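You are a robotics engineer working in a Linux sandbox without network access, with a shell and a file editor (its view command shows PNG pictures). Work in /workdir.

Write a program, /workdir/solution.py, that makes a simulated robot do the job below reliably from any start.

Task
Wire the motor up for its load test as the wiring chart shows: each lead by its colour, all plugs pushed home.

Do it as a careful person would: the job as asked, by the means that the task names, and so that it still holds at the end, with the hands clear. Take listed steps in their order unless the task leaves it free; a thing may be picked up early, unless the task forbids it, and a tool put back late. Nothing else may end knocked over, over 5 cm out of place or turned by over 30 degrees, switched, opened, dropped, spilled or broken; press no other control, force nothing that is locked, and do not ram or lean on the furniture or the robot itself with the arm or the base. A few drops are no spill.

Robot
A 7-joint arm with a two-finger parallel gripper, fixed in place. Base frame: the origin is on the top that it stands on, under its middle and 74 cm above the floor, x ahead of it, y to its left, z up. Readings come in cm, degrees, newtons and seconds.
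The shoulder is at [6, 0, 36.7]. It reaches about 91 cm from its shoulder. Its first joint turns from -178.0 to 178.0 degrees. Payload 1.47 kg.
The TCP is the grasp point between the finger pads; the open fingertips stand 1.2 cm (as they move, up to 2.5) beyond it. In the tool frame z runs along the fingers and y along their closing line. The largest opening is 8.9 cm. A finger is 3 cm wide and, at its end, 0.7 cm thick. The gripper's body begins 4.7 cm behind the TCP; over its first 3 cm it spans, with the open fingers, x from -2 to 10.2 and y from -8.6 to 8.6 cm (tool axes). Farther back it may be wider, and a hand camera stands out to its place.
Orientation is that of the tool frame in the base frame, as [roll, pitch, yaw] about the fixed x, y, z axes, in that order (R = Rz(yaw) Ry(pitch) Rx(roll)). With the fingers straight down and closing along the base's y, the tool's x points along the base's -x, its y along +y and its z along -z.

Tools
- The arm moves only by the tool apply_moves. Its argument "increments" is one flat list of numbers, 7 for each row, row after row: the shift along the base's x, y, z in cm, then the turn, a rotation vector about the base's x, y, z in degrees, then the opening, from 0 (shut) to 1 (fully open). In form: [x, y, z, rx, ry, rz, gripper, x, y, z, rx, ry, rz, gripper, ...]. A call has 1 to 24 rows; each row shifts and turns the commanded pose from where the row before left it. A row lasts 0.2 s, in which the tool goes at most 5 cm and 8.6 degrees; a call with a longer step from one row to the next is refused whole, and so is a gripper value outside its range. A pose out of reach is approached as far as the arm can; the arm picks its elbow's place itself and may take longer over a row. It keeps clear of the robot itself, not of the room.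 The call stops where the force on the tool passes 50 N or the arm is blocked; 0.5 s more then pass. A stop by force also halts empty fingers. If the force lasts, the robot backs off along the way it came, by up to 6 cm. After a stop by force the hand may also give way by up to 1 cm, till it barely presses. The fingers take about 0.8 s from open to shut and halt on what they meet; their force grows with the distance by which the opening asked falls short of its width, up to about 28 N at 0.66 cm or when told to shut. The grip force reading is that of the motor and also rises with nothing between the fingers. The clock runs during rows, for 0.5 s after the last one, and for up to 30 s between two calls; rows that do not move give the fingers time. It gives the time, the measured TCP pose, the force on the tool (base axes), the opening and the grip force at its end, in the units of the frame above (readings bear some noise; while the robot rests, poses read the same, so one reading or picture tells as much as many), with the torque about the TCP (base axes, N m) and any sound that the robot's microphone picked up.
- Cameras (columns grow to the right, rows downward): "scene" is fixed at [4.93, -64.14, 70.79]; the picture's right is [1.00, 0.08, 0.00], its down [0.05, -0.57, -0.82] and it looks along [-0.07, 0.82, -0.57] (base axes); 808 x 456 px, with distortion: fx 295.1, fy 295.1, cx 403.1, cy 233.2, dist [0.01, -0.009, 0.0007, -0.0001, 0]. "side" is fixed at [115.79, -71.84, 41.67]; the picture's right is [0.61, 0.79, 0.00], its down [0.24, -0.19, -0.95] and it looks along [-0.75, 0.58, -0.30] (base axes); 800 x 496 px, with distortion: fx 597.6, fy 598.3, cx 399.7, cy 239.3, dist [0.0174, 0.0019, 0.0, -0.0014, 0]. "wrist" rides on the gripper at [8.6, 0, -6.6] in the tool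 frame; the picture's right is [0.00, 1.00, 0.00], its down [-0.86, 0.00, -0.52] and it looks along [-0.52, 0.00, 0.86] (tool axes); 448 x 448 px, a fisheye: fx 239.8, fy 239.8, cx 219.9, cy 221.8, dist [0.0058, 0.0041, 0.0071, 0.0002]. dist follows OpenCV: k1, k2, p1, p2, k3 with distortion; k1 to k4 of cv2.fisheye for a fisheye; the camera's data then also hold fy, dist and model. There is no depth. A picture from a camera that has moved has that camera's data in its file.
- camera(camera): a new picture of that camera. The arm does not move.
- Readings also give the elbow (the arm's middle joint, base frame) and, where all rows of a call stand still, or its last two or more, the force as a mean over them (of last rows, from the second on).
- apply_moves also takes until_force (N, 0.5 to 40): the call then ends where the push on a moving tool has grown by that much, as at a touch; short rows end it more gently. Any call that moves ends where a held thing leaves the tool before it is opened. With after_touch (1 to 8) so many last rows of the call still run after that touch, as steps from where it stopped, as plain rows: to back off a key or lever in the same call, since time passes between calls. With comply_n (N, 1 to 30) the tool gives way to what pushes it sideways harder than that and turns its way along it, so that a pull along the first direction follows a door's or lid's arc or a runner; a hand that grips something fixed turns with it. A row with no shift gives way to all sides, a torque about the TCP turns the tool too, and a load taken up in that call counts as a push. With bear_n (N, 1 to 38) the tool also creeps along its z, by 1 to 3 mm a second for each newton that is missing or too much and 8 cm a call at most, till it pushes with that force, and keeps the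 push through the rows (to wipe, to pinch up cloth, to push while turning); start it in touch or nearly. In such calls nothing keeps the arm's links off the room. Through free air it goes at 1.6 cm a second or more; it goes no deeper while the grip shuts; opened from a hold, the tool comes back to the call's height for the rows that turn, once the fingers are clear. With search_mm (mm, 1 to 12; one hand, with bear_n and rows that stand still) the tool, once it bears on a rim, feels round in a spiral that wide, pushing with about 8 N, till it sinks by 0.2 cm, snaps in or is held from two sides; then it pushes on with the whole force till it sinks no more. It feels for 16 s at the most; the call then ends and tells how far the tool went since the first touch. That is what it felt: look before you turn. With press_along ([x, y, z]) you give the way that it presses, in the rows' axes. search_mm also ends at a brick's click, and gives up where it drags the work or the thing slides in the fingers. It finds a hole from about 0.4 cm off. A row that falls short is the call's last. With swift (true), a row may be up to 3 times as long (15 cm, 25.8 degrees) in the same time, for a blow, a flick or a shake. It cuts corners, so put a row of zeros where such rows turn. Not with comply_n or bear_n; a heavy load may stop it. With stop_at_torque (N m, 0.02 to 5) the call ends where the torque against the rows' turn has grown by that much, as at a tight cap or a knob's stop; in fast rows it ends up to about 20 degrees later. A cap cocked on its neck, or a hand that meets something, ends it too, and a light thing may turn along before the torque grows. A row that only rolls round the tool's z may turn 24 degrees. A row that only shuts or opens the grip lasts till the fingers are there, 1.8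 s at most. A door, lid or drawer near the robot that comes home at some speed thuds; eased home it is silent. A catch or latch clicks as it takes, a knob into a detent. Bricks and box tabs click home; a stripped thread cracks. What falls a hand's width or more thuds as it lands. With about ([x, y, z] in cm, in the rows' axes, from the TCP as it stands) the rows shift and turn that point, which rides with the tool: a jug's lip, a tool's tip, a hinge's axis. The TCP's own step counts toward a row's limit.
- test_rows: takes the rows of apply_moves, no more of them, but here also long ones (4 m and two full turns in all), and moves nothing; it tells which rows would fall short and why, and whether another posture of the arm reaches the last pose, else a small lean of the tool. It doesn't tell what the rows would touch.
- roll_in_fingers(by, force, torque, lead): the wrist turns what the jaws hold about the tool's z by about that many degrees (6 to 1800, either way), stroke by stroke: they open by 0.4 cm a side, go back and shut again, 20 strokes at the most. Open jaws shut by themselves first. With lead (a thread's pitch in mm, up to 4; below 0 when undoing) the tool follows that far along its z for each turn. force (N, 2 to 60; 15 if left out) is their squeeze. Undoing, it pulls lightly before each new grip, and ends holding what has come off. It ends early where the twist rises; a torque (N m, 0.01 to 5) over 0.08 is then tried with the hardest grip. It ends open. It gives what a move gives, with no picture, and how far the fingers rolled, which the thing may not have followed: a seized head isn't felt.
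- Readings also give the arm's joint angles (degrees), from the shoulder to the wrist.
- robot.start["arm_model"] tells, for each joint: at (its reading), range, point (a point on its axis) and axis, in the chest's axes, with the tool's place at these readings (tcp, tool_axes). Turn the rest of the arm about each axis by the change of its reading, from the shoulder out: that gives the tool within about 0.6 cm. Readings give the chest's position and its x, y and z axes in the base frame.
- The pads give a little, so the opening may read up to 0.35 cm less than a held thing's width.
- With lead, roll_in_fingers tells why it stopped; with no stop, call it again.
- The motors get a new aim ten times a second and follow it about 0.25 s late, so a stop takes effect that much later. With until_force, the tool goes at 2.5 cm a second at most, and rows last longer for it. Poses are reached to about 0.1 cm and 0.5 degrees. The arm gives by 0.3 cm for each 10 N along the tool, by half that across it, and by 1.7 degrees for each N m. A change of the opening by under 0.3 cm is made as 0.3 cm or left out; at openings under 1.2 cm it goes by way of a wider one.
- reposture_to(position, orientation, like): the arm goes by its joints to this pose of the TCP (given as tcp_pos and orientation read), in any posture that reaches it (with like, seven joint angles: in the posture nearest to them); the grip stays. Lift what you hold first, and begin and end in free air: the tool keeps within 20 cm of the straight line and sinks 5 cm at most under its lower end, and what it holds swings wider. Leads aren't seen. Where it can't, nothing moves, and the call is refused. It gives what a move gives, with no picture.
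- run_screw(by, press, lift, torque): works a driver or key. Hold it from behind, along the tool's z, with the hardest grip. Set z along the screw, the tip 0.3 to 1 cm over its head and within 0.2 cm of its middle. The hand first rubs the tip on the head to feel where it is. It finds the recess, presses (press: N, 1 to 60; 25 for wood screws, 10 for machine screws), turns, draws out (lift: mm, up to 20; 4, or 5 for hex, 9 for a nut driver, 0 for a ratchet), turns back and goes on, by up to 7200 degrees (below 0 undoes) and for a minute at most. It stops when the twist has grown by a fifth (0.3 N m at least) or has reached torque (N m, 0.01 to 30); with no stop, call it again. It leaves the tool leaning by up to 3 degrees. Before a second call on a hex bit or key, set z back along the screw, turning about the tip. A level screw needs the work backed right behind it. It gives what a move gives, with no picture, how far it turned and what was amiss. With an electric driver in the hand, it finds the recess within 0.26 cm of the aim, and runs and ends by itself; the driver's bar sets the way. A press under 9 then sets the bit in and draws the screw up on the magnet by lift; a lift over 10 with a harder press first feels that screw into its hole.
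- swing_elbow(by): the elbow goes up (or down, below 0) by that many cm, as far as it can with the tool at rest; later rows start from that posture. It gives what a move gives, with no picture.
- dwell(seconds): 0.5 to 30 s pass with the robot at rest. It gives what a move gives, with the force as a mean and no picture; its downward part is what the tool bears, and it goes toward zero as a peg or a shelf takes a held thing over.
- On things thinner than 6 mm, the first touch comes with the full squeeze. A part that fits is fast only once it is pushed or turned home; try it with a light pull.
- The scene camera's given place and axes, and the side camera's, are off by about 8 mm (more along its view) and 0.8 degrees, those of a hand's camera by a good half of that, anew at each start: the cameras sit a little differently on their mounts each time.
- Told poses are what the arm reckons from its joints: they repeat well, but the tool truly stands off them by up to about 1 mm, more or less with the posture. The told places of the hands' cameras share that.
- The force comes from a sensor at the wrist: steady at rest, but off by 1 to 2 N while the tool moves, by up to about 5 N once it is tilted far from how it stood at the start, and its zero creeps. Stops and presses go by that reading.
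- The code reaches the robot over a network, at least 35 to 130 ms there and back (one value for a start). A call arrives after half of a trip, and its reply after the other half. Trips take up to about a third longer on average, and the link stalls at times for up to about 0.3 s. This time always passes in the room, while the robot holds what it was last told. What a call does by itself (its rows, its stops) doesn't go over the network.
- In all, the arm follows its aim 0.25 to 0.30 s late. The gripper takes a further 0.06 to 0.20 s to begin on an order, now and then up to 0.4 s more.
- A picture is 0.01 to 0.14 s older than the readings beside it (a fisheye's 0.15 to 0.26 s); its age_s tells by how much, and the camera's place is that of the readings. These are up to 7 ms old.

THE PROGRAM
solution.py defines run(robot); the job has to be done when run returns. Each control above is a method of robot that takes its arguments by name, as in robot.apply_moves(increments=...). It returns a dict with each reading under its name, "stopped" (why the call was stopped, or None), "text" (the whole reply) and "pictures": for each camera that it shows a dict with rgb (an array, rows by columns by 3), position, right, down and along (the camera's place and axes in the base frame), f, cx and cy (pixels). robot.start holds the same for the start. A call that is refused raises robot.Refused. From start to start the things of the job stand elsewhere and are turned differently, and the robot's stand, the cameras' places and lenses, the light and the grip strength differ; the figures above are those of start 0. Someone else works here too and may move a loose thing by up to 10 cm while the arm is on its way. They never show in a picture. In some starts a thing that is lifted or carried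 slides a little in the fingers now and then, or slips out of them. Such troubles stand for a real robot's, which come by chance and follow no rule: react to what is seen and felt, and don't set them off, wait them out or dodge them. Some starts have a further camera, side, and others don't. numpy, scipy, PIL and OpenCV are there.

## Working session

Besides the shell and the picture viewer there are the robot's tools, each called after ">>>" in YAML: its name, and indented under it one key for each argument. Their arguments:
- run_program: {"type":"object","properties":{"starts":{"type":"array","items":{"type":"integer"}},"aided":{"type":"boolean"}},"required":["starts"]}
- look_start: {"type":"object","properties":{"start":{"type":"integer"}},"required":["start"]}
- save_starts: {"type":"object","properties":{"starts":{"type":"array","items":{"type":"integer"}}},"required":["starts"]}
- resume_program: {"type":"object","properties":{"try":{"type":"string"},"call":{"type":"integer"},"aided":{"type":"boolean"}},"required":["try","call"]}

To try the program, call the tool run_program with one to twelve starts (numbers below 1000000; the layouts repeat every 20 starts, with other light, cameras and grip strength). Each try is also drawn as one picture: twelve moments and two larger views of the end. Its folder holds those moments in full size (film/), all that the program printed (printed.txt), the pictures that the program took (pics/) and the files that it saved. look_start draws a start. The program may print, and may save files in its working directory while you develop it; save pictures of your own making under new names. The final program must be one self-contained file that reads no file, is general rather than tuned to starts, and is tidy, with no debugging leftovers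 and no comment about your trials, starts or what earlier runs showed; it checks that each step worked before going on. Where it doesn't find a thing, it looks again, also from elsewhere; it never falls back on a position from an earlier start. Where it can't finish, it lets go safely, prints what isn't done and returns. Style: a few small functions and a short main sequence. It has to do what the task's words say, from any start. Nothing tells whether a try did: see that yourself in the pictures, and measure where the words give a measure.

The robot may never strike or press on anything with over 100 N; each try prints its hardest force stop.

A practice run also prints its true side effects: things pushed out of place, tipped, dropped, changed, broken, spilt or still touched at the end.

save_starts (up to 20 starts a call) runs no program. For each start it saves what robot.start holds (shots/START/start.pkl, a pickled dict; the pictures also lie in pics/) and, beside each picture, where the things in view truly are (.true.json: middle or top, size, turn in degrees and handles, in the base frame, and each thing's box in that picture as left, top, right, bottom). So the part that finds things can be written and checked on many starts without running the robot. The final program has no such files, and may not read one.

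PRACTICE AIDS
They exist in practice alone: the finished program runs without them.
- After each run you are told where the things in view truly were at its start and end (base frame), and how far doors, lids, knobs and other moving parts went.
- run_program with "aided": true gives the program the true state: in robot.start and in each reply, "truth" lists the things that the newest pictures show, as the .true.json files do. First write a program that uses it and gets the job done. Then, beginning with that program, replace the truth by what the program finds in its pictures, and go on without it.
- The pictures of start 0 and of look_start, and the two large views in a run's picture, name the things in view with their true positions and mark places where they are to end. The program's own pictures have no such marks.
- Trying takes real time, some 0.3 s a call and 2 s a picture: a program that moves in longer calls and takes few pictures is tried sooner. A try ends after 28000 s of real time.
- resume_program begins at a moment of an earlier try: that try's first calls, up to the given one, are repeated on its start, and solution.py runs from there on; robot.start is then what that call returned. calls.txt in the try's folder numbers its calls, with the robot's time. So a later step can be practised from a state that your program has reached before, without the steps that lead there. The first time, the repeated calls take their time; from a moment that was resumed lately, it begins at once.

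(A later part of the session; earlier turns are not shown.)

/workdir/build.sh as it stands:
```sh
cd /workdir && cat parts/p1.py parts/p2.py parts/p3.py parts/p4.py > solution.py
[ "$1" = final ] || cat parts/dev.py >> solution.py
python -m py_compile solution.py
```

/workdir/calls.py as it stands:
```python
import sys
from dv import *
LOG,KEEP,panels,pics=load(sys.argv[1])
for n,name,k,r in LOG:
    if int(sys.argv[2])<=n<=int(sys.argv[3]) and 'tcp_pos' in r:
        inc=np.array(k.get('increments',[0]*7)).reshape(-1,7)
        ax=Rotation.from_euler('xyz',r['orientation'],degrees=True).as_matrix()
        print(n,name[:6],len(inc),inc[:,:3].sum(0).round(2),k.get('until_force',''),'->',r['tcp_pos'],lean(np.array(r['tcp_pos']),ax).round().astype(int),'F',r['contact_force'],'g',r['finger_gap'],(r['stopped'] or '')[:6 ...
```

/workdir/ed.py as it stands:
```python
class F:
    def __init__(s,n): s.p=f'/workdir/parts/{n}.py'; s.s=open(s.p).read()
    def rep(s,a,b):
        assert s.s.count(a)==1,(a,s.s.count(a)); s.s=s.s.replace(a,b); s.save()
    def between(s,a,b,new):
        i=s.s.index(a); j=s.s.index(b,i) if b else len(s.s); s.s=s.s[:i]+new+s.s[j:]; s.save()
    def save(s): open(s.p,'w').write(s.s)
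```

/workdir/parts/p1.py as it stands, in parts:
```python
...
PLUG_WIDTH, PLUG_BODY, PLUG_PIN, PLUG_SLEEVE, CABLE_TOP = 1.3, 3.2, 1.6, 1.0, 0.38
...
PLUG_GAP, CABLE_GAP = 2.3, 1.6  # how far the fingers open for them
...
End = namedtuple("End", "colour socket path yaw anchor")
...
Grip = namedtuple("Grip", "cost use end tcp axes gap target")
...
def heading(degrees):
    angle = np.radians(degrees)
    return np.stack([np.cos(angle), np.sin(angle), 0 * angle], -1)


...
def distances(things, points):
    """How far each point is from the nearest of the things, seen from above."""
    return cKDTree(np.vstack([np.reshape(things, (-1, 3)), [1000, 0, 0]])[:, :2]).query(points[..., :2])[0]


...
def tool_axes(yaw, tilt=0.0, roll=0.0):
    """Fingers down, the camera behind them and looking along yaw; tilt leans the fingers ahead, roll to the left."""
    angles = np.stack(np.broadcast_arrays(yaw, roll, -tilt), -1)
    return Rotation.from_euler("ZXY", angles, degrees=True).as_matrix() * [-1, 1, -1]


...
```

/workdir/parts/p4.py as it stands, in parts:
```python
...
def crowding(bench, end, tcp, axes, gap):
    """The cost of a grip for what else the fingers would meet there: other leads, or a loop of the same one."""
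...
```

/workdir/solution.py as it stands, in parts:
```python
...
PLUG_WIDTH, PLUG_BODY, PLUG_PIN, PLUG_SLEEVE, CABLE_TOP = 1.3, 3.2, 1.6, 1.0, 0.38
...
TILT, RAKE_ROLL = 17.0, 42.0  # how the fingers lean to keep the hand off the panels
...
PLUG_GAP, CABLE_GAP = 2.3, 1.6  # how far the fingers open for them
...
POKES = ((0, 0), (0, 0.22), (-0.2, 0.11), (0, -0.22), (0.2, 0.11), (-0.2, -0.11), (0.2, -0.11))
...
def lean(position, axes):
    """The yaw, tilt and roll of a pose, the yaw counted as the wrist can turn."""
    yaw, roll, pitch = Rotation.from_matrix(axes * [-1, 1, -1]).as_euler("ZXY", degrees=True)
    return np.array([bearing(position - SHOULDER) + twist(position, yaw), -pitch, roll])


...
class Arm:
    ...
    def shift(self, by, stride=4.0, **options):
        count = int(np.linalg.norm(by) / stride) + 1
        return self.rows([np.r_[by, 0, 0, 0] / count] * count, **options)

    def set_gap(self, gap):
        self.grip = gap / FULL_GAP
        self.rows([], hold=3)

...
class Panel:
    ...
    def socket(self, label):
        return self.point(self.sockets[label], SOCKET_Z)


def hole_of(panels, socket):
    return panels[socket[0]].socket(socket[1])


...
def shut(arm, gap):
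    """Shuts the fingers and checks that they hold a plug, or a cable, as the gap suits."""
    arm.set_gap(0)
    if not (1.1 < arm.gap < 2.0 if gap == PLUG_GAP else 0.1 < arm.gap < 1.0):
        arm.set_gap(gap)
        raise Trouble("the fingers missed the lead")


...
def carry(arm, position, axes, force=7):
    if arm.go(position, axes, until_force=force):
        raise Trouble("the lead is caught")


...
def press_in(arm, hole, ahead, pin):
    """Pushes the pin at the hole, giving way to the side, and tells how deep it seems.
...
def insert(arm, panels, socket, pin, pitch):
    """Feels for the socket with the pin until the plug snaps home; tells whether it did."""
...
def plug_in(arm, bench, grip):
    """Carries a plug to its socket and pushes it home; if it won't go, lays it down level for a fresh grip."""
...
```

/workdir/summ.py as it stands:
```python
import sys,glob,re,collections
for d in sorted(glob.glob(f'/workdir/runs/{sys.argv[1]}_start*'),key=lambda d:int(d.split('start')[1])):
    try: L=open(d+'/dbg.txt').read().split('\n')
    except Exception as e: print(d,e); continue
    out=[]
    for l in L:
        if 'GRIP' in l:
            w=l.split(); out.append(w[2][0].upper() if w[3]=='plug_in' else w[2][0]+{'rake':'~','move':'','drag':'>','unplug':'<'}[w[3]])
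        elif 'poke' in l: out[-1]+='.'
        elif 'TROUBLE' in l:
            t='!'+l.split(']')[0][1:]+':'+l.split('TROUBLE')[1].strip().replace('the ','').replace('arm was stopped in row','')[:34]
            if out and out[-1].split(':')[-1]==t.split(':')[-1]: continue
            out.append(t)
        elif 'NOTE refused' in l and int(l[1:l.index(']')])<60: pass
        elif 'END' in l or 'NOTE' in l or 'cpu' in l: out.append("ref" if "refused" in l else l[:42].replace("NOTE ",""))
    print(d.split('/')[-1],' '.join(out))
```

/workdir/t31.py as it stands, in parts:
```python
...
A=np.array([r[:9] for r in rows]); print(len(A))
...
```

View /workdir/view/a.png

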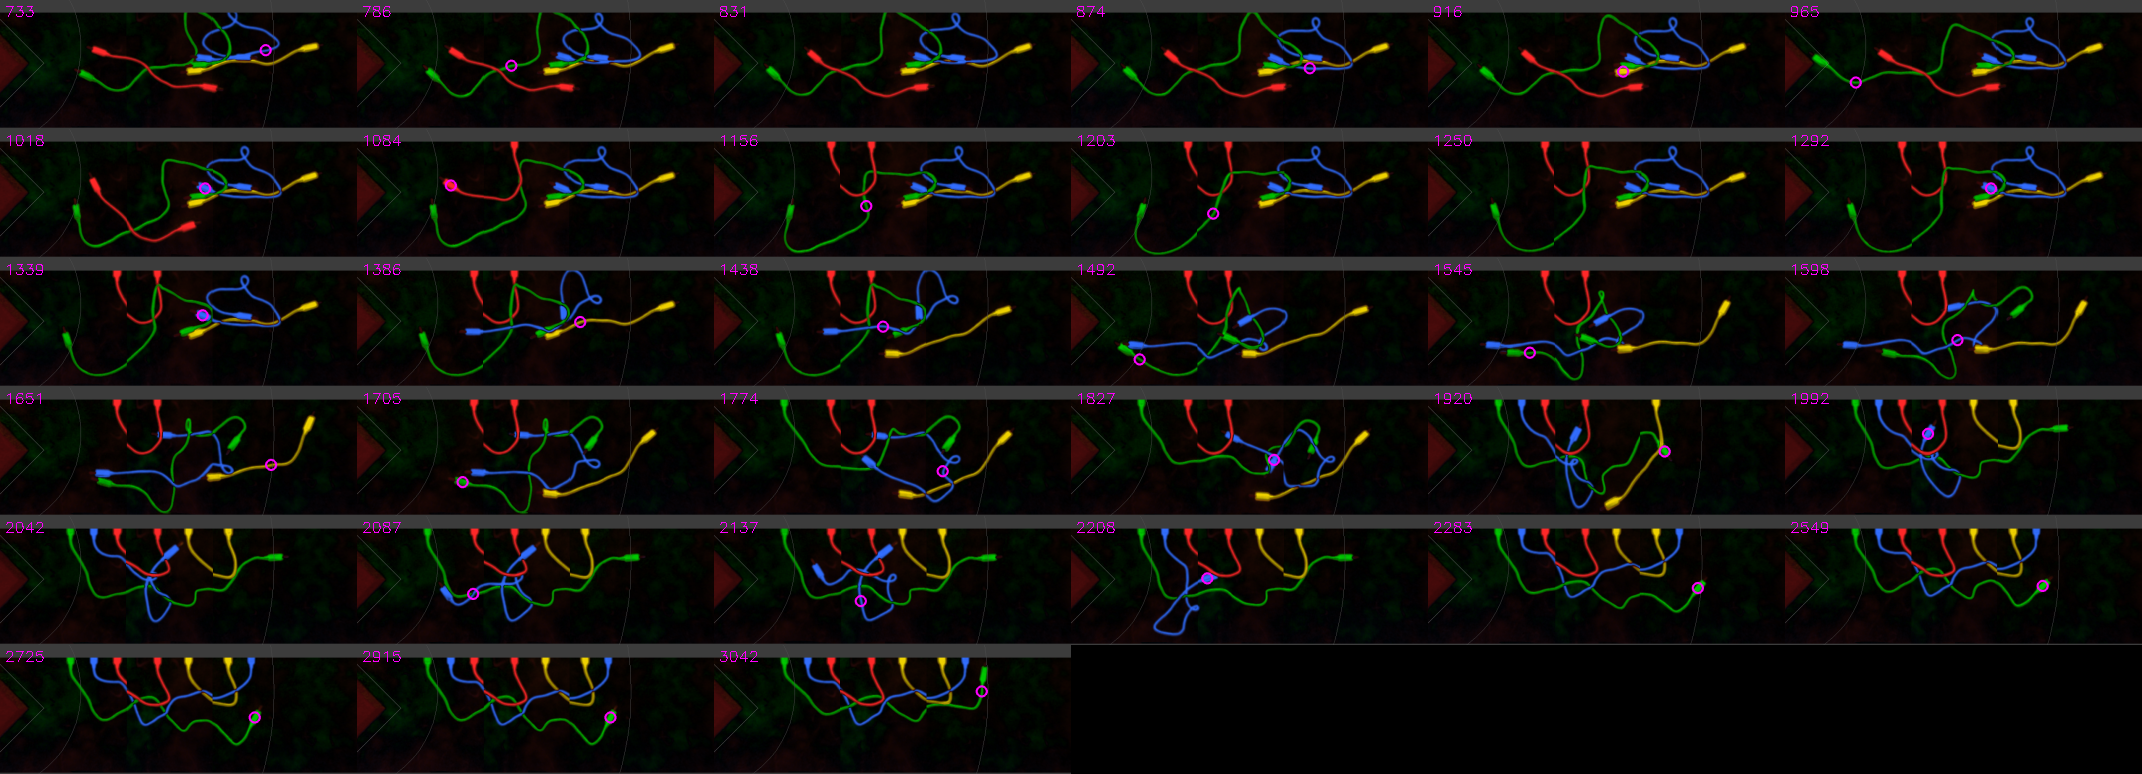

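```bash
cd /workdir && cat >> t40.py <<'EOF'
T=[]
for x in D:
    if 'true' not in x: continue
    e=End(*x['end']); spot=x['spot']; chord=np.linalg.norm(e.path[0]-e.path[spot]); 
    mid=e.path[0]-PLUG_BODY/2*heading(e.yaw)
    T.append([spot/2-chord,spot/2,distances(mid,x['true']),distances(mid,x['P'][0][0]),distances(x['true'],x['P'][0][0]),distances(x['true'],x['P'][3][0]),distances(x['tcp'],x['target'][0])])
T=np.array(T)
print('slack: n, len, moved, predicted, err old, err chain, pull')
for a,b in ((-1,.3),(.3,1),(1,2),(2,4),(4,8),(8,50)):
    m=(T[:,0]>a)&(T[:,0]<=b); print(a,b,m.sum(),T[m,1:].mean(0).round(1),(T[m,2]<2).mean().round(2))
EOF
python t40.py | tail -7
```

```text
slack: n, len, moved, predicted, err old, err chain, pull
-1 0.3 31 [8.9 6.4 7.8 1.7 1.5 8.1] 0.03
0.3 1 130 [12.3  7.7  8.9  2.   1.9  9.3] 0.0
1 2 28 [19.2  8.9  9.6  2.7  2.3  9.9] 0.0
2 4 11 [19.4  6.7  9.5  4.9  3.3 10.2] 0.27
4 8 11 [21.   4.3  7.6  7.5  6.5  8.2] 0.36
8 50 5 [25.2  1.5  5.3  6.3  2.1  4.8] 0.6
```

```bash
cd /workdir && python - <<'EOF'
from ed import F
f=F('p1')
f.rep("POKES = ((0, 0), (0, 0.22), (-0.2, 0.11), (0, -0.22), (0.2, 0.11),","POKES = ((0, 0), (0, 0.22), (0, -0.22), (-0.2, 0.11), (0.2, 0.11),")
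f=F('p4')
f.rep('''        length = np.linalg.norm(end.path[0] - point) + (3 if end.yaw is None else 0)
''','''        chord = np.linalg.norm(end.path[0] - point)
        length, slack = chord + (3 if end.yaw is None else 0), max(spot / 2 - chord - 1.5, 0)
''')
f.rep('''            yield Grip(costs[best] + crowding(bench, end, tcp, axes, CABLE_GAP), drag, end, tcp, axes, CABLE_GAP,
                       (targets[best], tool_axes(yaws[best] + flip)))''','''            yield Grip(costs[best] + 0.7 * slack + crowding(bench, end, tcp, axes, CABLE_GAP), drag, end,
                       tcp, axes, CABLE_GAP, (targets[best], tool_axes(yaws[best] + flip)))''')
EOF
sh build.sh
```

```text
(no output)
```

>>> run_program:
  starts: [280,286,291,283,276,302,322,300]
  aided: false

```text
start 280: the program ran to its end; ended at 1548 s after 725 calls; force stops 0; side effects: none; picture: runs/036_start280/film.png
truly, at the start (base frame, cm): red test lead middle [33.2, -12.0, 0.3]; red test plug middle [18.9, -7.8, 0.7], turned 175.0 degrees; red test plug middle [47.5, -16.2, 0.7], turned 125.0 degrees; yellow test lead middle [70.2, -17.7, 0.6]; yellow test plug middle [58.9, -25.6, 0.7], turned 51.0 degrees; yellow test plug middle [84.6, -14.8, 0.7], turned 157.0 degrees; blue test lead middle [55.0, -15.1, 0.3]; blue test plug middle [26.2, -9.1, 0.7], turned 139.0 degrees; blue test plug middle [83.6, -20.8, 0.7], turned -159.0 degrees; green test lead middle [42.8, -20.8, 0.3]; green test plug middle [9.4, -26.7, 0.7], turned -155.0 degrees; green test plug middle [76.2, -14.8, 0.7], turned 14.0 degrees
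truly, at the end (base frame, cm): red test lead middle [42.6, -16.0, 4.3]; red test plug middle [35.8, -7.8, 4.2], turned -18.0 degrees; red test plug middle [46.8, -7.8, 4.2], turned 1.0 degrees; yellow test lead middle [59.8, -16.0, 3.3]; yellow test plug middle [53.2, -7.8, 4.2], turned 7.0 degrees; yellow test plug middle [64.2, -7.8, 4.2], turned 1.0 degrees; blue test lead middle [52.7, -17.4, 1.6]; blue test plug middle [31.0, -7.8, 4.2], turned 44.0 degrees; blue test plug middle [69.0, -7.8, 4.2], turned -71.0 degrees; green test lead middle [49.2, -20.6, 1.6]; green test plug middle [26.2, -7.8, 4.2], turned 44.0 degrees; green test plug middle [73.8, -7.8, 4.2], turned 86.0 degrees

start 286: the program ran to its end; ended at 2019 s after 907 calls; force stops 0; side effects: none; picture: runs/036_start286/film.png
truly, at the start (base frame, cm): red test lead middle [31.9, -4.4, 0.3]; red test plug middle [17.4, -1.1, 0.7], turned -178.0 degrees; red test plug middle [46.4, -7.6, 0.7], turned 127.0 degrees; yellow test lead middle [69.1, -11.8, 0.4]; yellow test plug middle [54.5, -12.7, 0.7], turned 11.0 degrees; yellow test plug middle [83.9, -12.0, 0.7], turned 136.0 degrees; blue test lead middle [57.4, -14.8, 0.3]; blue test plug middle [28.9, -8.6, 0.7], turned -144.0 degrees; blue test plug middle [86.4, -18.9, 0.7], turned 161.0 degrees; green test lead middle [40.6, -13.4, 0.3]; green test plug middle [6.7, -15.6, 0.7], turned -161.0 degrees; green test plug middle [74.3, -10.9, 0.7], turned 3.0 degrees
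truly, at the end (base frame, cm): red test lead middle [40.0, -10.8, 2.9]; red test plug middle [35.8, -2.8, 4.2], turned -175.0 degrees; red test plug middle [46.8, -2.8, 4.2], turned -178.0 degrees; yellow test lead middle [58.0, -11.1, 3.7]; yellow test plug middle [53.2, -2.8, 4.2], turned 171.0 degrees; yellow test plug middle [64.2, -2.8, 4.2], turned -178.0 degrees; blue test lead middle [50.3, -14.9, 1.5]; blue test plug middle [31.0, -2.8, 4.2], turned 60.0 degrees; blue test plug middle [69.0, -2.8, 4.2], turned -159.0 degrees; green test lead middle [50.0, -13.4, 1.4]; green test plug middle [26.2, -2.8, 4.2], turned 103.0 degrees; green test plug middle [73.8, -2.8, 4.2], turned -114.0 degrees

start 291: the program ran to its end; ended at 2087 s after 909 calls; force stops 1, the hardest at 50 N; side effects: none; picture: runs/036_start291/film.png
truly, at the start (base frame, cm): red test lead middle [32.4, -19.0, 0.4]; red test plug middle [17.6, -20.8, 0.7], turned 162.0 degrees; red test plug middle [47.3, -17.2, 0.7], turned 8.0 degrees; yellow test lead middle [72.8, -10.1, 0.3]; yellow test plug middle [57.9, -11.8, 0.7], turned -141.0 degrees; yellow test plug middle [87.2, -7.1, 0.7], turned -156.0 degrees; blue test lead middle [57.9, -15.8, 0.3]; blue test plug middle [29.2, -10.8, 0.7], turned -126.0 degrees; blue test plug middle [86.6, -21.8, 0.7], turned 41.0 degrees; green test lead middle [41.3, -17.6, 0.4]; green test plug middle [7.6, -19.8, 0.7], turned -152.0 degrees; green test plug middle [74.8, -15.9, 0.7], turned 5.0 degrees
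truly, at the end (base frame, cm): red test lead middle [40.3, -15.7, 3.3]; red test plug middle [35.8, -7.8, 4.2], turned 7.0 degrees; red test plug middle [46.8, -7.8, 4.2], turned -144.0 degrees; yellow test lead middle [59.2, -16.1, 3.4]; yellow test plug middle [53.2, -7.8, 4.2], turned -180.0 degrees; yellow test plug middle [64.2, -8.0, 4.2], turned -180.0 degrees; blue test lead middle [52.6, -16.8, 1.5]; blue test plug middle [31.0, -7.8, 4.2], turned 40.0 degrees; blue test plug middle [69.0, -7.8, 4.2], turned -124.0 degrees; green test lead middle [49.6, -16.6, 2.0]; green test plug middle [26.2, -7.8, 4.2], turned 1.0 degrees; green test plug middle [73.8, -7.8, 4.2], turned -159.0 degrees

start 283: the program ran to its end; ended at 1476 s after 671 calls; force stops 0; side effects: none; picture: runs/036_start283/film.png
truly, at the start (base frame, cm): red test lead middle [26.5, -11.1, 0.3]; red test plug middle [20.9, 2.7, 0.7], turned 127.0 degrees; red test plug middle [32.2, -24.9, 0.7], turned 71.0 degrees; yellow test lead middle [48.9, -38.7, 0.3]; yellow test plug middle [39.4, -27.2, 0.7], turned 165.0 degrees; yellow test plug middle [58.3, -50.2, 0.7], turned 117.0 degrees; blue test lead middle [33.3, -34.3, 0.3]; blue test plug middle [17.1, -10.0, 0.7], turned 78.0 degrees; blue test plug middle [49.7, -57.0, 0.7], turned -136.0 degrees; green test lead middle [36.4, -39.9, 0.3]; green test plug middle [12.2, -16.0, 0.7], turned 141.0 degrees; green test plug middle [60.5, -63.6, 0.7], turned 179.0 degrees
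truly, at the end (base frame, cm): red test lead middle [31.2, -25.4, 3.2]; red test plug middle [33.9, -16.7, 4.2], turned -21.0 degrees; red test plug middle [41.7, -24.5, 4.2], turned 158.0 degrees; yellow test lead middle [45.2, -39.5, 3.2]; yellow test plug middle [46.3, -29.0, 4.2], turned 97.0 degrees; yellow test plug middle [54.0, -36.7, 4.2], turned -80.0 degrees; blue test lead middle [35.6, -35.5, 1.7]; blue test plug middle [30.6, -13.3, 4.2], turned 113.0 degrees; blue test plug middle [57.4, -40.1, 4.2], turned 149.0 degrees; green test lead middle [35.4, -35.3, 1.5]; green test plug middle [27.2, -9.9, 4.2], turned 10.0 degrees; green test plug middle [60.8, -43.5, 4.2], turned 180.0 degrees

start 276: the program ran to its end; ended at 2282 s after 1018 calls; force stops 0; side effects: none; picture: runs/036_start276/film.png
truly, at the start (base frame, cm): red test lead middle [22.5, -15.3, 0.3]; red test plug middle [7.7, -14.4, 0.7], turned -169.0 degrees; red test plug middle [37.4, -16.2, 0.7], turned 136.0 degrees; yellow test lead middle [61.2, -17.8, 0.3]; yellow test plug middle [46.5, -19.6, 0.7], turned -162.0 degrees; yellow test plug middle [76.1, -17.0, 0.7], turned -168.0 degrees; blue test lead middle [40.8, -25.9, 0.3]; blue test plug middle [12.1, -21.8, 0.7], turned 103.0 degrees; blue test plug middle [69.9, -29.4, 0.7], turned 68.0 degrees; green test lead middle [36.2, -24.5, 0.3]; green test plug middle [2.9, -30.6, 0.7], turned -139.0 degrees; green test plug middle [69.6, -18.7, 0.7], turned -120.0 degrees
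truly, at the end (base frame, cm): red test lead middle [41.1, -21.1, 2.9]; red test plug middle [35.8, -12.8, 4.2], turned 0.0 degrees; red test plug middle [46.8, -12.8, 4.2], turned 0.0 degrees; yellow test lead middle [59.5, -20.6, 2.1]; yellow test plug middle [53.2, -12.8, 4.2], turned 90.0 degrees; yellow test plug middle [64.2, -12.8, 4.2], turned -117.0 degrees; blue test lead middle [47.2, -21.7, 1.9]; blue test plug middle [31.0, -12.8, 4.2], turned 9.0 degrees; blue test plug middle [69.0, -12.8, 4.2], turned 180.0 degrees; green test lead middle [48.8, -23.6, 1.4]; green test plug middle [26.2, -12.8, 4.2], turned 110.0 degrees; green test plug middle [73.8, -12.8, 4.2], turned -172.0 degrees

start 302: the program ran to its end; ended at 2028 s after 902 calls; force stops 0; side effects: none; picture: runs/036_start302/film.png
truly, at the start (base frame, cm): red test lead middle [28.2, -10.9, 0.3]; red test plug middle [20.5, 1.8, 0.7], turned 118.0 degrees; red test plug middle [36.3, -23.4, 0.7], turned 88.0 degrees; yellow test lead middle [41.8, -39.9, 0.5]; yellow test plug middle [30.3, -30.5, 0.7], turned -36.0 degrees; yellow test plug middle [52.8, -50.0, 0.7], turned -160.0 degrees; blue test lead middle [42.3, -31.7, 0.3]; blue test plug middle [22.3, -10.2, 0.7], turned 140.0 degrees; blue test plug middle [62.3, -53.2, 0.7], turned 118.0 degrees; green test lead middle [38.5, -37.1, 0.3]; green test plug middle [17.1, -10.8, 0.7], turned 163.0 degrees; green test plug middle [60.0, -63.3, 0.7], turned 156.0 degrees
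truly, at the end (base frame, cm): red test lead middle [32.0, -26.5, 3.3]; red test plug middle [34.0, -16.7, 4.2], turned -143.0 degrees; red test plug middle [41.7, -24.5, 4.2], turned -63.0 degrees; yellow test lead middle [45.7, -39.0, 2.4]; yellow test plug middle [46.3, -29.0, 4.2], turned 92.0 degrees; yellow test plug middle [54.0, -36.7, 4.2], turned 159.0 degrees; blue test lead middle [38.6, -34.6, 1.5]; blue test plug middle [30.6, -13.3, 4.2], turned 111.0 degrees; blue test plug middle [57.4, -40.1, 4.2], turned -175.0 degrees; green test lead middle [35.0, -34.7, 1.5]; green test plug middle [27.2, -9.9, 4.2], turned 133.0 degrees; green test plug middle [60.8, -43.5, 4.2], turned 172.0 degrees

start 322: the program ran to its end; ended at 2731 s after 1156 calls; force stops 0; side effects: none; picture: runs/036_start322/film.png
truly, at the start (base frame, cm): red test lead middle [28.2, -10.9, 0.3]; red test plug middle [20.5, 1.8, 0.7], turned 118.0 degrees; red test plug middle [36.3, -23.4, 0.7], turned 88.0 degrees; yellow test lead middle [41.8, -39.9, 0.5]; yellow test plug middle [30.3, -30.5, 0.7], turned -36.0 degrees; yellow test plug middle [52.8, -50.0, 0.7], turned -160.0 degrees; blue test lead middle [42.3, -31.7, 0.3]; blue test plug middle [22.3, -10.2, 0.7], turned 140.0 degrees; blue test plug middle [62.3, -53.2, 0.7], turned 118.0 degrees; green test lead middle [38.5, -37.1, 0.3]; green test plug middle [17.1, -10.8, 0.7], turned 163.0 degrees; green test plug middle [60.0, -63.3, 0.7], turned 156.0 degrees
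truly, at the end (base frame, cm): red test lead middle [32.9, -27.2, 4.6]; red test plug middle [33.9, -16.7, 4.2], turned 137.0 degrees; red test plug middle [41.7, -24.5, 4.2], turned -11.0 degrees; yellow test lead middle [45.1, -39.5, 3.4]; yellow test plug middle [46.3, -29.0, 4.2], turned -12.0 degrees; yellow test plug middle [54.0, -36.7, 4.2], turned -164.0 degrees; blue test lead middle [36.4, -34.2, 1.7]; blue test plug middle [30.6, -13.3, 4.2], turned 87.0 degrees; blue test plug middle [57.4, -40.1, 4.2], turned -57.0 degrees; green test lead middle [37.0, -34.6, 1.7]; green test plug middle [27.2, -9.9, 4.2], turned -45.0 degrees; green test plug middle [60.8, -43.5, 4.2], turned 174.0 degrees

start 300: the program ran to its end; ended at 1437 s after 678 calls; force stops 0; side effects: none; picture: runs/036_start300/film.png
truly, at the start (base frame, cm): red test lead middle [33.2, -12.0, 0.3]; red test plug middle [18.9, -7.8, 0.7], turned 175.0 degrees; red test plug middle [47.5, -16.2, 0.7], turned 125.0 degrees; yellow test lead middle [70.2, -17.7, 0.6]; yellow test plug middle [58.9, -25.6, 0.7], turned 51.0 degrees; yellow test plug middle [84.6, -14.8, 0.7], turned 157.0 degrees; blue test lead middle [55.0, -15.1, 0.3]; blue test plug middle [26.2, -9.1, 0.7], turned 139.0 degrees; blue test plug middle [83.6, -20.8, 0.7], turned -159.0 degrees; green test lead middle [42.8, -20.8, 0.3]; green test plug middle [9.4, -26.7, 0.7], turned -155.0 degrees; green test plug middle [76.2, -14.8, 0.7], turned 14.0 degrees
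truly, at the end (base frame, cm): red test lead middle [41.2, -15.7, 3.0]; red test plug middle [35.8, -7.8, 4.2], turned 0.0 degrees; red test plug middle [46.8, -7.8, 4.2], turned 0.0 degrees; yellow test lead middle [59.2, -16.1, 3.2]; yellow test plug middle [53.2, -7.8, 4.2], turned 11.0 degrees; yellow test plug middle [64.2, -7.8, 4.2], turned 0.0 degrees; blue test lead middle [52.1, -19.4, 1.6]; blue test plug middle [31.0, -7.8, 4.2], turned 48.0 degrees; blue test plug middle [69.0, -7.8, 4.2], turned -158.0 degrees; green test lead middle [48.0, -19.5, 1.4]; green test plug middle [26.2, -7.8, 4.2], turned 70.0 degrees; green test plug middle [73.8, -7.8, 4.2], turned -162.0 degrees
```

```bash
cd /workdir; python summ.py 036; grep -n "yellow\|poke\|TROUBLE" runs/036_start291/dbg.txt | grep -v "fit aim" | awk -F'[][]' '$2>=400' | cut -c1-150 | head -50
```

```text
036_start276 ref r~ r~ r> !152: 5: arm was blocked (arm near robo r> r> y~ r R. y> r R. Y. g> Y !489:fingers did not get all way down y> !509:fingers did not get all way down y !528:fingers did not get all way down Y !548:fingers did not get all way down y> !568:fingers did not get all way down y~ y> !609:fingers did not get all way down y> y Y. g> g> B. B. g> G... G... [1015] END 8 short 0.19 cpu 129
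036_start280 ref b~ y> y> r> R... r R. Y. y Y. B. b b B !566:fingers did not get all way down B. G ref. G. [721] END 8 short 0.12 cpu 70
036_start283 ref r~ y~ g> b> g> r R. y> R. Y. Y. B. B. G. g G. [668] END 8 short 0.12 cpu 62
036_start286 ref r~ r~ r~ b> r> g> R. R. Y. y> y y y> [476] hooked B. y g> !564:fingers did not get all way down g> g> Y. g> b B. G. G !841:green plug did not go in G. [904] END 8 short 0.11 cpu 110
036_start291 ref y~ b~ b> y~ g> y> g> !249:fingers did not get all way down g> !269:fingers did not get all way down G. y> g> r> r y> y> !469:fingers did not get all way down R. r !537: 1: force on tool passed its limit r !563: 2: held thing left tool; commande R. Y. y Y. B. b B. G. [906] END 8 short 0.16 cpu 145
036_start300 ref b~ y> y> r> R. r R. Y. y Y. B... b B. G... G. [675] END 8 short 0.12 cpu 62
036_start302 ref r~ r~ !130:fingers did not get all way down r~ r> y> b> !226:fingers did not get all way down g> b~ y> g> r> R !385:red plug did not go in R. r R. Y. y y Y. B. b B. G. g G. [899] END 8 short 0.09 cpu 129
036_start322 ref r~ r~ !129:fingers did not get all way down b> r~ !177:lead is caught r> y> !224:fingers did not get all way down b> y> g> g> y> r> !374:fingers did not get all way down r~ R. g> b> !487:fingers did not get all way down g> b~ b~ B !576:fingers did not get all way down b> !596:fingers did not get all way down g> g> R. b> !712:fingers did not get all way down g> b> Y. b~ y> Y. b B. b B. G. G. [1153] END 8 short 0.05 cpu 234
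35:[435] GRIP yellow drag ('motor', 'L') cost 10.74 [57.49, -23.06, 2.5] [30.26, -0.0, 0.0] n 1
38:[461] GRIP yellow drag ('meter', 'OUT') cost 8.5 [45.18, -27.62, 2.5] [177.58, -0.0, 0.0] n 1
39:[469] TROUBLE the fingers did not get all the way down
45:[513]   poke True F 17.81 d 1.66
50:[537] TROUBLE the arm was stopped in row 1: the force on the tool passed its limit at 50 N (the readings are from after the stop); the commanded po
56:[563] TROUBLE the arm was stopped in row 2: the held thing left the tool; the commanded pose is now the measured one
63:[608]   poke True F 20.01 d 1.77
67:[622] GRIP yellow plug_in ('meter', 'OUT') cost 0 [41.78, -28.51, 2.93] [182.61, 17.0, 0.0] n 3
70:[637]   fit held_pin yellow [0.0, -0.1, 0.02, -0.0, -1.35] 0.02
71:[654]   poke True F 17.01 d 1.58
75:[668]   fit plugs_in_sockets yellow [0.01, -0.03, 0.0, 0.42, -0.03] 0.02
76:[668] GRIP yellow move ('motor', 'L') cost 3.71 [60.29, -16.57, 2.9] [83.91, -0.0, 0.0] n 4
82:[694]   fit plugs_in_sockets yellow [0.04, -0.04, 0.0, 0.34, -0.04] 0.02
83:[694] GRIP yellow plug_in ('motor', 'L') cost 0 [59.89, -25.16, 2.93] [20.51, 17.0, 0.0] n 4
86:[709]   fit held_pin yellow [-0.0, -0.06, 0.07, 0.0, -0.01] 0.07
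87:[730]   poke True F 19.39 d 2.09
91:[744]   fit plugs_in_sockets yellow [0.03, -0.04, 0.0, 0.39, -0.03] 0.02
92:[744]   fit plugs_in_sockets yellow [-0.19, 0.02, 0.0, -0.39, -0.04] 0.02
97:[774]   poke True F 19.13 d 1.45
102:[788]   fit plugs_in_sockets yellow [0.01, -0.03, 0.0, 0.2, -0.02] 0.02
103:[788]   fit plugs_in_sockets yellow [-0.18, 0.03, 0.0, -0.72, -0.04] 0.02
111:[814]   fit plugs_in_sockets yellow [0.01, -0.03, 0.0, 0.25, -0.02] 0.02
112:[814]   fit plugs_in_sockets yellow [-0.19, 0.03, 0.0, -0.52, -0.05] 0.02
117:[849]   poke True F 17.71 d 1.72
123:[863]   fit plugs_in_sockets yellow [0.01, -0.04, 0.0, 0.43, -0.02] 0.02
124:[863]   fit plugs_in_sockets yellow [-0.19, 0.02, -0.0, -0.45, -0.02] 0.02
129:[892]   poke True F 17.61 d 1.59
136:[906]   fit plugs_in_sockets yellow [0.02, -0.03, 0.0, 0.36, -0.02] 0.02
137:[906]   fit plugs_in_sockets yellow [-0.16, 0.03, 0.0, -0.79, -0.05] 0.02
```

```bash
cd /workdir && cat push.py; python push.py 036_start291 709 733 | cut -c1-220; python calls.py 036_start291 533 541 | cut -c1-240; python calls.py 036_start291 558 566 | cut -c1-240; cat t31.py
```

```text
import sys
from dv import *
LOG,KEEP,panels,pics=load(sys.argv[1]); fr=panels['meter'].axes
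for n,name,k,r in LOG:
    if int(sys.argv[2])<=n<=int(sys.argv[3]) and 'tcp_pos' in r:
        tcp=np.array(r['tcp_pos']); ax=Rotation.from_euler('xyz',r['orientation'],degrees=True).as_matrix()
        if 'about' in k:
            hole=prev+k['about']; F=r['mean force']-rest; M=r['ft_torque']-rt-np.cross(hole+.4*fr[:,0]-tcp,F)/100
            f,l=held_plug(tcp,ax); tip=(f+l[:,0]*1.6-hole)@fr
            print(n,'tip',tip.round(2),'lean',(lean(tcp,ax)-[panels['meter'].yaw,0,0]).round(1),'F',(F@fr).round(1),'M',(M@fr).round(2),r.get('heard',''))
        elif 'mean force' in r: rest=np.array(r['mean force']); rt=np.array(r['ft_torque']); print(n,'--')
        prev=tcp
711 --
712 tip [-0.17  0.12 -0.02] lean [ 0.1 18.1 -0.5] F [ 0.1 -0.1 -0. ] M [ 0.    0.03 -0.02] 
713 tip [0.14 0.12 0.03] lean [ 0.1 17.6 -0.5] F [ 0.1 -0.1  0.1] M [0.01 0.07 0.02] 
714 tip [ 0.4   0.06 -0.07] lean [ 0.6 17.1 -0.4] F [-0.5  0.5 -0.5] M [-0.02  0.06 -0.01] 
715 tip [ 0.42  0.06 -0.1 ] lean [-0.1 16.7 -0.4] F [-2.8  0.1 -1.2] M [-0.01  0.06 -0.  ] 
716 tip [ 0.78  0.12 -0.21] lean [ 0.  15.9 -0.4] F [-3.5 -0.3 -2.1] M [-0.03  0.05  0.01] 
717 tip [ 0.87  0.14 -0.22] lean [-0.2 15.5 -0.4] F [-4.6 -0.  -1.4] M [0.01 0.07 0.01] 
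718 tip [ 1.26  0.13 -0.24] lean [ 0.2 15.2 -0.4] F [-3.6  0.8 -0. ] M [-0.01  0.04  0.01] 
719 tip [ 1.26  0.14 -0.25] lean [ 0.  14.8 -0.3] F [-6.1  1.7  0.1] M [-0.05  0.04 -0.01] 
720 tip [ 1.27  0.13 -0.25] lean [-0.  14.1 -0.5] F [-9.1 -0.5 -1.5] M [-0.02 -0.    0.  ] 
721 tip [ 1.27  0.13 -0.26] lean [-0.2 13.8 -0.5] F [-12.   -0.6  -2.1] M [-0.01 -0.02  0.01] 
722 tip [ 1.28  0.12 -0.26] lean [-0.3 13.7 -0.5] F [-14.8   0.6  -0.3] M [-0.01 -0.01  0.  ] 
723 tip [ 1.29  0.13 -0.26] lean [-0.4 13.5 -0.5] F [-17.6   0.9  -0.4] M [-0.   -0.05  0.02] 
724 tip [ 1.34  0.14 -0.26] lean [-0.6 14.1 -0.7] F [-19.9   0.   -0.6] M [-0.02 -0.11  0.04] 
725 tip [ 2.1   0.13 -0.23] lean [ 0.1 14.9 -0.4] F [-16.    2.5   1.5] M [0.01 0.03 0.03] snap
726 tip [ 2.09  0.13 -0.23] lean [-0.  14.6 -0.5] F [-18.3  -0.8  -1.3] M [0.02 0.01 0.1 ] 
727 tip [ 2.09  0.15 -0.23] lean [ 0.9 15.  -0.5] F [-13.3   1.8   1.5] M [-0.1   0.09 -0.21] 
728 tip [ 2.09  0.13 -0.25] lean [ 0.  14.3 -0.8] F [-9.1 -2.  -1.2] M [-0.04  0.03  0.07] 
729 tip [ 2.09  0.14 -0.24] lean [ 0.4 14.3 -0.6] F [-6.4 -0.6 -0.1] M [-0.04  0.08 -0.1 ] 
730 tip [ 2.09  0.13 -0.25] lean [ 0.1 14.  -0.3] F [-3.4 -0.3  0.4] M [-0.03  0.08 -0.04] 
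731 --
533 dwell 1 [0 0 0]  -> [31.81, -22.7, 8.89] [193   0   0] F [-0.8, 1.1, -0.2] g 2.31 
535 apply_ 2 [-0.3  -0.06 -4.5 ] 5 -> [31.48, -22.81, 4.41] [194   0   0] F [-0.9, 1.0, 0.0] g 2.31 
536 apply_ 8 [ 0.03  0.05 -1.52] 3 -> [31.49, -22.72, 2.86] [194   0   0] F [-1.0, 1.1, 0.5] g 2.31 
537 apply_ 3 [0. 0. 0.]  -> [31.54, -22.8, 2.93] [194   0   0] F [0.0, -1.7, -0.3] g 1.48 stopped in row 1: the force on the tool passed its limit at 
538 apply_ 1 [ 0.    0.   -0.23] 3 -> [31.48, -22.82, 2.84] [194   0   0] F [-1.1, 0.7, 1.0] g 1.45 stopped in row 1: the force on the tool changed by as much a
539 apply_ 3 [0. 0. 0.]  -> [31.49, -22.82, 2.84] [194   0   0] F [-1.0, 1.1, -0.4] g 2.24 
540 apply_ 7 [ 0.    0.   24.15] 5 -> [31.54, -22.78, 26.93] [194   0   0] F [-0.9, 1.1, -0.4] g 2.24 
541 repost 1 [0 0 0]  -> [38.12, -16.28, 26.92] [ 90 -10   0] F [-0.9, 0.9, 0.0] g 2.24 
559 apply_ 2 [-0.37 -0.02 -4.58] 5 -> [31.57, -22.5, 4.3] [192   0   0] F [-1.0, 1.1, -0.2] g 2.24 
560 apply_ 8 [-0.03  0.02 -1.41] 3 -> [31.57, -22.52, 2.89] [192   0   0] F [-0.9, 1.2, -0.3] g 2.24 
561 apply_ 3 [0. 0. 0.]  -> [31.56, -22.51, 2.89] [192   0   0] F [-0.8, 0.6, -0.4] g 1.28 
562 apply_ 2 [0. 0. 6.] 7 -> [31.58, -22.46, 8.92] [192   0   0] F [-0.9, 0.9, -0.9] g 1.28 
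563 apply_ 2 [ 1.96 -3.55 -0.03] 7 -> [33.46, -25.89, 8.89] [181   0   0] F [0.0, 1.4, -0.4] g 1.45 stopped in row 2: the held thing left the tool; the commande
564 apply_ 16 [ 0.    0.   -6.19] 3 -> [33.5, -25.85, 7.53] [181   0   0] F [-1.2, -11.7, -0.3] g 1.45 stopped in row 5: the force on the tool changed by as much a
565 apply_ 3 [0. 0. 0.]  -> [33.52, -25.87, 7.54] [181   0   0] F [-0.9, 0.9, -0.3] g 2.31 
566 apply_ 5 [ 0.    0.   19.46] 5 -> [33.42, -25.86, 27.04] [181   0   0] F [-0.9, 1.0, -0.5] g 2.31 
import sys
from dv import *
rows=[]
for pat in sys.argv[1:]:
  for d in sorted(glob.glob(f'/workdir/runs/{pat}_start*')):
    LOG,KEEP=pickle.load(open(d+'/log.pkl','rb')); panels={n:Panel(n,*v) for n,v in KEEP['panels'].items()}
    fr=panels['meter'].axes; seq=[]
    for n,name,k,r in LOG:
        if 'tcp_pos' not in r: continue
        tcp=np.array(r['tcp_pos']); ax=Rotation.from_euler('xyz',r['orientation'],degrees=True).as_matrix()
        if 'about' in k and 'mean force' in r:
            hole=prev+k['about']; F=(r['mean force']-rest)@fr
            f,l=held_plug(tcp,ax); tip=(f+l[:,0]*1.6-hole)@fr
            seq.append((n,tip[0],-F[0],np.hypot(*F[1:]),'snap' in str(r.get('heard','')),hole))
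        else:
            if any(s[4] for s in seq):
                i=[s[4] for s in seq].index(True)
                sock=min(SOCKETS,key=lambda s:distances(hole_of(panels,s),seq[i][5]))
                nxt=[st[1] for st in KEEP['steps'] if st[0]>n]
                short=nxt[0].get(sock,np.nan) if nxt else np.nan
                fin=np.median(list(KEEP['steps'][-1][1].values()))
                rows.append((seq[i-1][1],seq[i-1][2],seq[i][1],seq[i][2],seq[i][3],len(seq)-i,seq[-1][1],seq[-1][2],short-fin,d.split('/')[-1],seq[i][0]))
            seq=[]
            if 'mean force' in r: rest=np.array(r['mean force'])
        prev=tcp
A=np.array([r[:9] for r in rows]); print(len(A))
for j,nm in enumerate('d_before F_before d_snap F_snap lat n_after d_end F_end short'.split()): print(nm,np.nanpercentile(A[:,j],[0,5,25,50,75,95,100]).round(2))
for r in sorted(rows,key=lambda r:-np.nan_to_num(r[8]))[:10]: print(np.round(r[:9],2),r[9:])
```

```bash
cd /workdir && cat >> t31.py <<'EOF'
print('by end depth')
for a,b in ((0,1.5),(1.5,1.7),(1.7,1.85),(1.85,1.95),(1.95,2.05),(2.05,3)):
    m=(A[:,6]>a)&(A[:,6]<=b); print(a,b,m.sum(),np.nanpercentile(A[m,8],[50,90,100]).round(2) if m.any() else '')
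for r in sorted(rows,key=lambda r:-r[6])[:12]: print(np.round(r[:9],2),r[9:])
EOF
python t31.py 032 034 035 036
```

```text
176
d_before [0.53 0.99 1.1  1.18 1.25 1.38 1.63]
F_before [10.85 12.14 13.89 15.12 17.41 22.96 27.59]
d_snap [1.   1.43 1.54 1.62 1.69 1.8  2.1 ]
F_snap [ 9.55 10.18 12.58 13.77 15.68 19.34 23.92]
lat [0.12 0.26 0.62 0.94 1.44 2.39 3.6 ]
n_after [2. 3. 4. 5. 6. 7. 8.]
d_end [1.   1.42 1.55 1.62 1.68 1.81 2.11]
F_end [-2.01  1.15  3.04  3.96  4.44  4.86  5.  ]
short [-0.24 -0.1  -0.04  0.    0.03  0.07  0.17]
[ 1.34 19.91  2.1  16.03  2.88  6.    2.09  3.44  0.17] ('036_start291', 725)
[ 0.96 17.87  1.42 15.4   2.06  5.    1.41  4.    0.13] ('036_start276', 931)
[ 1.09 20.23  1.53 15.09  2.02  4.    1.51  3.65  0.1 ] ('034_start271', 990)
[ 0.87 13.43  1.29 13.15  1.15  7.    1.29  4.2   0.09] ('032_start26', 1072)
[ 1.38 18.07  1.66 16.25  0.61  4.    1.66  4.95  0.09] ('036_start280', 656)
[ 1.17 18.26  1.59 14.54  0.6   4.    1.58  1.16  0.08] ('036_start283', 576)
[ 1.23 16.41  1.64 12.47  0.62  3.    1.64  4.54  0.08] ('034_start262', 840)
[ 1.12 12.6   1.57 10.26  1.44  4.    1.61  2.52  0.08] ('032_start232', 539)
[ 1.13 11.52  1.52  9.9   2.73  4.    1.6   4.04  0.07] ('036_start302', 808)
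[ 1.18 13.47  1.59  9.97  1.48  5.    1.62  2.17  0.07] ('034_start260', 747)
by end depth
0 1.5 22 [0.01 0.07 0.13]
1.5 1.7 115 [0.   0.06 0.1 ]
1.7 1.85 33 [-0.01  0.03  0.06]
1.85 1.95 3 [-0.06 -0.02 -0.02]
1.95 2.05 1 [-0.06 -0.06 -0.06]
2.05 3 2 [0.1  0.16 0.17]
[ 1.63 13.86  2.09 13.66  2.    7.    2.11  4.68  0.03] ('036_start280', 608)
[ 1.34 19.91  2.1  16.03  2.88  6.    2.09  3.44  0.17] ('036_start291', 725)
[ 1.47 14.21  2.   10.53  0.41  5.    2.02  3.41 -0.06] ('034_start260', 384)
[ 1.41 22.23  1.91 18.57  1.29  3.    1.9   2.3  -0.09] ('036_start322', 437)
[ 1.41 14.62  1.88 13.08  0.43  6.    1.89  3.04 -0.02] ('036_start280', 248)
[ 1.47 19.57  1.88 17.09  0.65  3.    1.87  1.51 -0.06] ('036_start286', 318)
[ 1.36 17.57  1.85 13.88  2.37  4.    1.84  2.9  -0.07] ('032_start229', 200)
[ 1.38 14.4   1.81 11.79  0.24  4.    1.82  0.09 -0.02] ('035_start267', 798)
[ 1.3  16.84  1.79 15.42  0.77  5.    1.81  4.65 -0.05] ('034_start263', 596)
[ 1.36 13.47  1.79 11.34  2.21  6.    1.81  2.63 -0.08] ('032_start224', 228)
[ 1.33 20.68  1.78 18.6   1.71  5.    1.81  4.59  0.  ] ('034_start282', 566)
[ 1.37 13.59  1.81 12.58  1.3   6.    1.81  4.79 -0.02] ('036_start280', 367)
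```

```bash
cd /workdir && grep -h "poke False" runs/02[3679]_start*/dbg.txt runs/03[2456]_start*/dbg.txt | awk '{print $5, $7}' | sort -k2 -n | awk '$2>0.7' | tr '\n' ';'; echo; grep -h "poke False" runs/02[3679]_start*/dbg.txt runs/03[2456]_start*/dbg.txt | wc -l; sed -n '/^def press_in/,/^def let_go/p' parts/p4.py
```

```text
28.24 0.79;29.09 0.88;33.17 0.95;29.66 0.97;30.15 1.0;27.57 1.09;26.74 1.11;29.01 1.11;31.89 1.13;28.61 1.22;28.42 1.27;27.57 1.29;27.41 1.37;28.17 1.44;29.65 1.45;0.88 2.41;29.01 2.42;29.04 2.44;20.25 2.47;29.04 2.47;30.05 2.48;24.84 2.49;
120
def press_in(arm, hole, ahead, pin):
    """Pushes the pin at the hole, giving way to the side, and tells how deep it seems.

    After a snap it pushes on until the plug sits firm, then eases off; without one it backs away.
    """
    arm.rows([], hold=3)
    start, rest, rest_torque = arm.position, np.array(arm.reply["mean force"]), np.array(arm.reply["ft_torque"])
    force, moment, push, seated, arm.heard = np.zeros(3), np.zeros(3), 0.0, False, ""
    for _ in range(28):
        step = (-push / 30 if seated else 0.3) * ahead + 0.03 * (force + push * ahead)
        turn = np.clip(8 * (moment - (moment @ ahead) * ahead), -1.5, 1.5)
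        arm.rows([np.r_[step, turn]], hold=2, about=(hole - arm.position).tolist())
        force = arm.reply["mean force"] - rest
        moment = arm.reply["ft_torque"] - rest_torque - np.cross(hole + 0.4 * ahead - arm.position, force) / 100
        push, depth = -force @ ahead, (arm.position + arm.axes @ pin - hole) @ ahead
        if "snap" in arm.heard:
            if seated and push < 5:
                break
            seated = seated or push > FIRM_PUSH or depth > PLUG_PIN + 0.8
        elif push > np.interp(depth, (0.15, 0.6), (9, 28)) or depth > PLUG_PIN + 0.8:
            break
    if "snap" not in arm.heard:
        arm.shift(((start - arm.position) @ ahead - push / 12) * ahead, stride=0.6)
    return depth


def held_pin(arm, bench, colour):
    """Sees how a plug sits in the fingers: its pin's tip in the tool frame (None if it sits badly), and its pitch."""
    picture, (front, level) = arm.look(), held_plug(arm.position, arm.axes)
    (_, left, up, _, pitch), misfit = fit_plug(picture, bench.row, colour, front, level, [0.002, 0.3, 1, 0.01, 20])
    # The picture tells the height less well than the fingers do, so a small rise counts only in part.
    rise = up - 0.65 * np.clip(up, -0.3, 0.3) + PLUG_PIN * np.radians(pitch)
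    if misfit > 0.25 or abs(rise) > 0.7 or not -12 < pitch < 9:
        return None, pitch
    return (front + level @ [PLUG_PIN, 0.85 * left, rise] - arm.position) @ arm.axes, pitch


def insert(arm, panels, socket, pin, pitch):
    """Feels for the socket with the pin until the plug snaps home; tells whether it did."""
    hole, frame = hole_of(panels, socket), panels[socket[0]].axes
    # The pin starts a degree up, as the arm gives by that much under the push.
    axes = tool_axes(panels[socket[0]].yaw, TILT + 1 - min(0.6 * pitch, 4), lean(arm.position, arm.axes)[2])
    for aside, above in POKES:
        carry(arm, hole + frame @ [-0.5, aside, above] - axes @ pin, axes)
        slid_back = press_in(arm, hole, frame[:, 0], pin) > PLUG_PIN + 0.6
        if slid_back or "snap" in arm.heard:
            break
    return "snap" in arm.heard


def plug_in(arm, bench, grip):
    """Carries a plug to its socket and pushes it home; if it won't go, lays it down level for a fresh grip."""
    end, ahead = grip.end, bench.row.axes[:, 0]
    home, axes = home_pose(bench.panels, end.socket)
    take(arm, bench, grip)
    carry(arm, arm.position + CARRY_Z * UP, arm.axes)
    carry(arm, arm.position - max(9 - bench.out(arm.position), 0) * ahead, arm.axes)
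    carry(arm, home - 7 * ahead + 3 * UP, axes)
    carry(arm, home - 3 * ahead, axes)
    pin, pitch = held_pin(arm, bench, end.colour)
    if pin is not None and insert(arm, bench.panels, end.socket, pin, pitch):
        arm.set_gap(PLUG_GAP)
        arm.shift(-0.5 * ahead)
        return
    tilt = TILT - np.clip(pitch, -18, 0)
    fronts, yaws, _ = clear_spots(bench, end, tilt)
    carry(arm, home - 7 * ahead + 3 * UP, axes)
    lay_down(arm, *plug_grip(fronts[0], yaws[0], tilt))
    raise Trouble(f"the {end.colour} plug did not go in")


def let_go(arm):
```

```bash
cd /workdir && python - <<'EOF'
from ed import F
f=F('p4')
f.rep('''force, moment, push, seated, arm.heard = np.zeros(3), np.zeros(3), 0.0, False, ""''','''force, moment, push, seated = np.zeros(3), np.zeros(3), 0.0, False''')
f.between('def insert(arm, panels','def plug_in(','''def insert(arm, panels, socket, pin, pitch):
    """Feels for the socket with the pin until the plug snaps home; tells whether it did."""
    hole, frame, arm.heard = hole_of(panels, socket), panels[socket[0]].axes, ""
    # The pin starts a degree up, as the arm gives by that much under the push.
    axes = tool_axes(panels[socket[0]].yaw, TILT + 1 - min(0.6 * pitch, 4), lean(arm.position, arm.axes)[2])
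    for aside, above in POKES:
        carry(arm, hole + frame @ [-0.5, aside, above] - axes @ pin, axes)
        slid = press_in(arm, hole, frame[:, 0], pin) - PLUG_PIN
        if slid > 0.6 or "snap" in arm.heard:
            break
    # Fingers that have slid along the plug may meet the panel before it is home, so they take it afresh and push on.
    if slid > 0.2 and "snap" in arm.heard:
        arm.set_gap(PLUG_GAP)
        arm.shift(-(slid + 0.6) * frame[:, 0])
        shut(arm, PLUG_GAP)
        press_in(arm, hole, frame[:, 0], pin)
    return "snap" in arm.heard


''')
EOF
sh build.sh
sed -i 's/if slid > 0.2 and "snap"/if slid > -0.5 and "snap"/' solution.py && grep -n 'slid > ' solution.py
```

```text
937:        if slid > 0.6 or "snap" in arm.heard:
940:    if slid > -0.5 and "snap" in arm.heard:
```

>>> resume_program:
  try: "036_start291"
  call: 1
  aided: false

```text
start 291: the program ran to its end; ended at 2100 s after 978 calls; force stops 0; side effects: none; picture: runs/037_start291/film.png
truly, at the start (base frame, cm): red test lead middle [32.4, -19.0, 0.4]; red test plug middle [17.6, -20.8, 0.7], turned 162.0 degrees; red test plug middle [47.3, -17.2, 0.7], turned 8.0 degrees; yellow test lead middle [72.8, -10.1, 0.3]; yellow test plug middle [57.9, -11.8, 0.7], turned -141.0 degrees; yellow test plug middle [87.2, -7.1, 0.7], turned -156.0 degrees; blue test lead middle [57.9, -15.8, 0.3]; blue test plug middle [29.2, -10.8, 0.7], turned -126.0 degrees; blue test plug middle [86.6, -21.8, 0.7], turned 41.0 degrees; green test lead middle [41.3, -17.6, 0.4]; green test plug middle [7.6, -19.8, 0.7], turned -152.0 degrees; green test plug middle [74.8, -15.9, 0.7], turned 5.0 degrees
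truly, at the end (base frame, cm): red test lead middle [40.2, -16.0, 3.4]; red test plug middle [35.8, -7.8, 4.2], turned -1.0 degrees; red test plug middle [46.8, -7.8, 4.2], turned 171.0 degrees; yellow test lead middle [59.7, -15.9, 3.1]; yellow test plug middle [53.2, -7.8, 4.2], turned -35.0 degrees; yellow test plug middle [64.2, -7.8, 4.2], turned -174.0 degrees; blue test lead middle [53.0, -16.8, 1.4]; blue test plug middle [31.0, -7.8, 4.2], turned 2.0 degrees; blue test plug middle [69.0, -7.8, 4.2], turned -138.0 degrees; green test lead middle [50.3, -20.4, 1.6]; green test plug middle [26.2, -7.8, 4.2], turned 1.0 degrees; green test plug middle [73.8, -7.8, 4.2], turned 146.0 degrees
```

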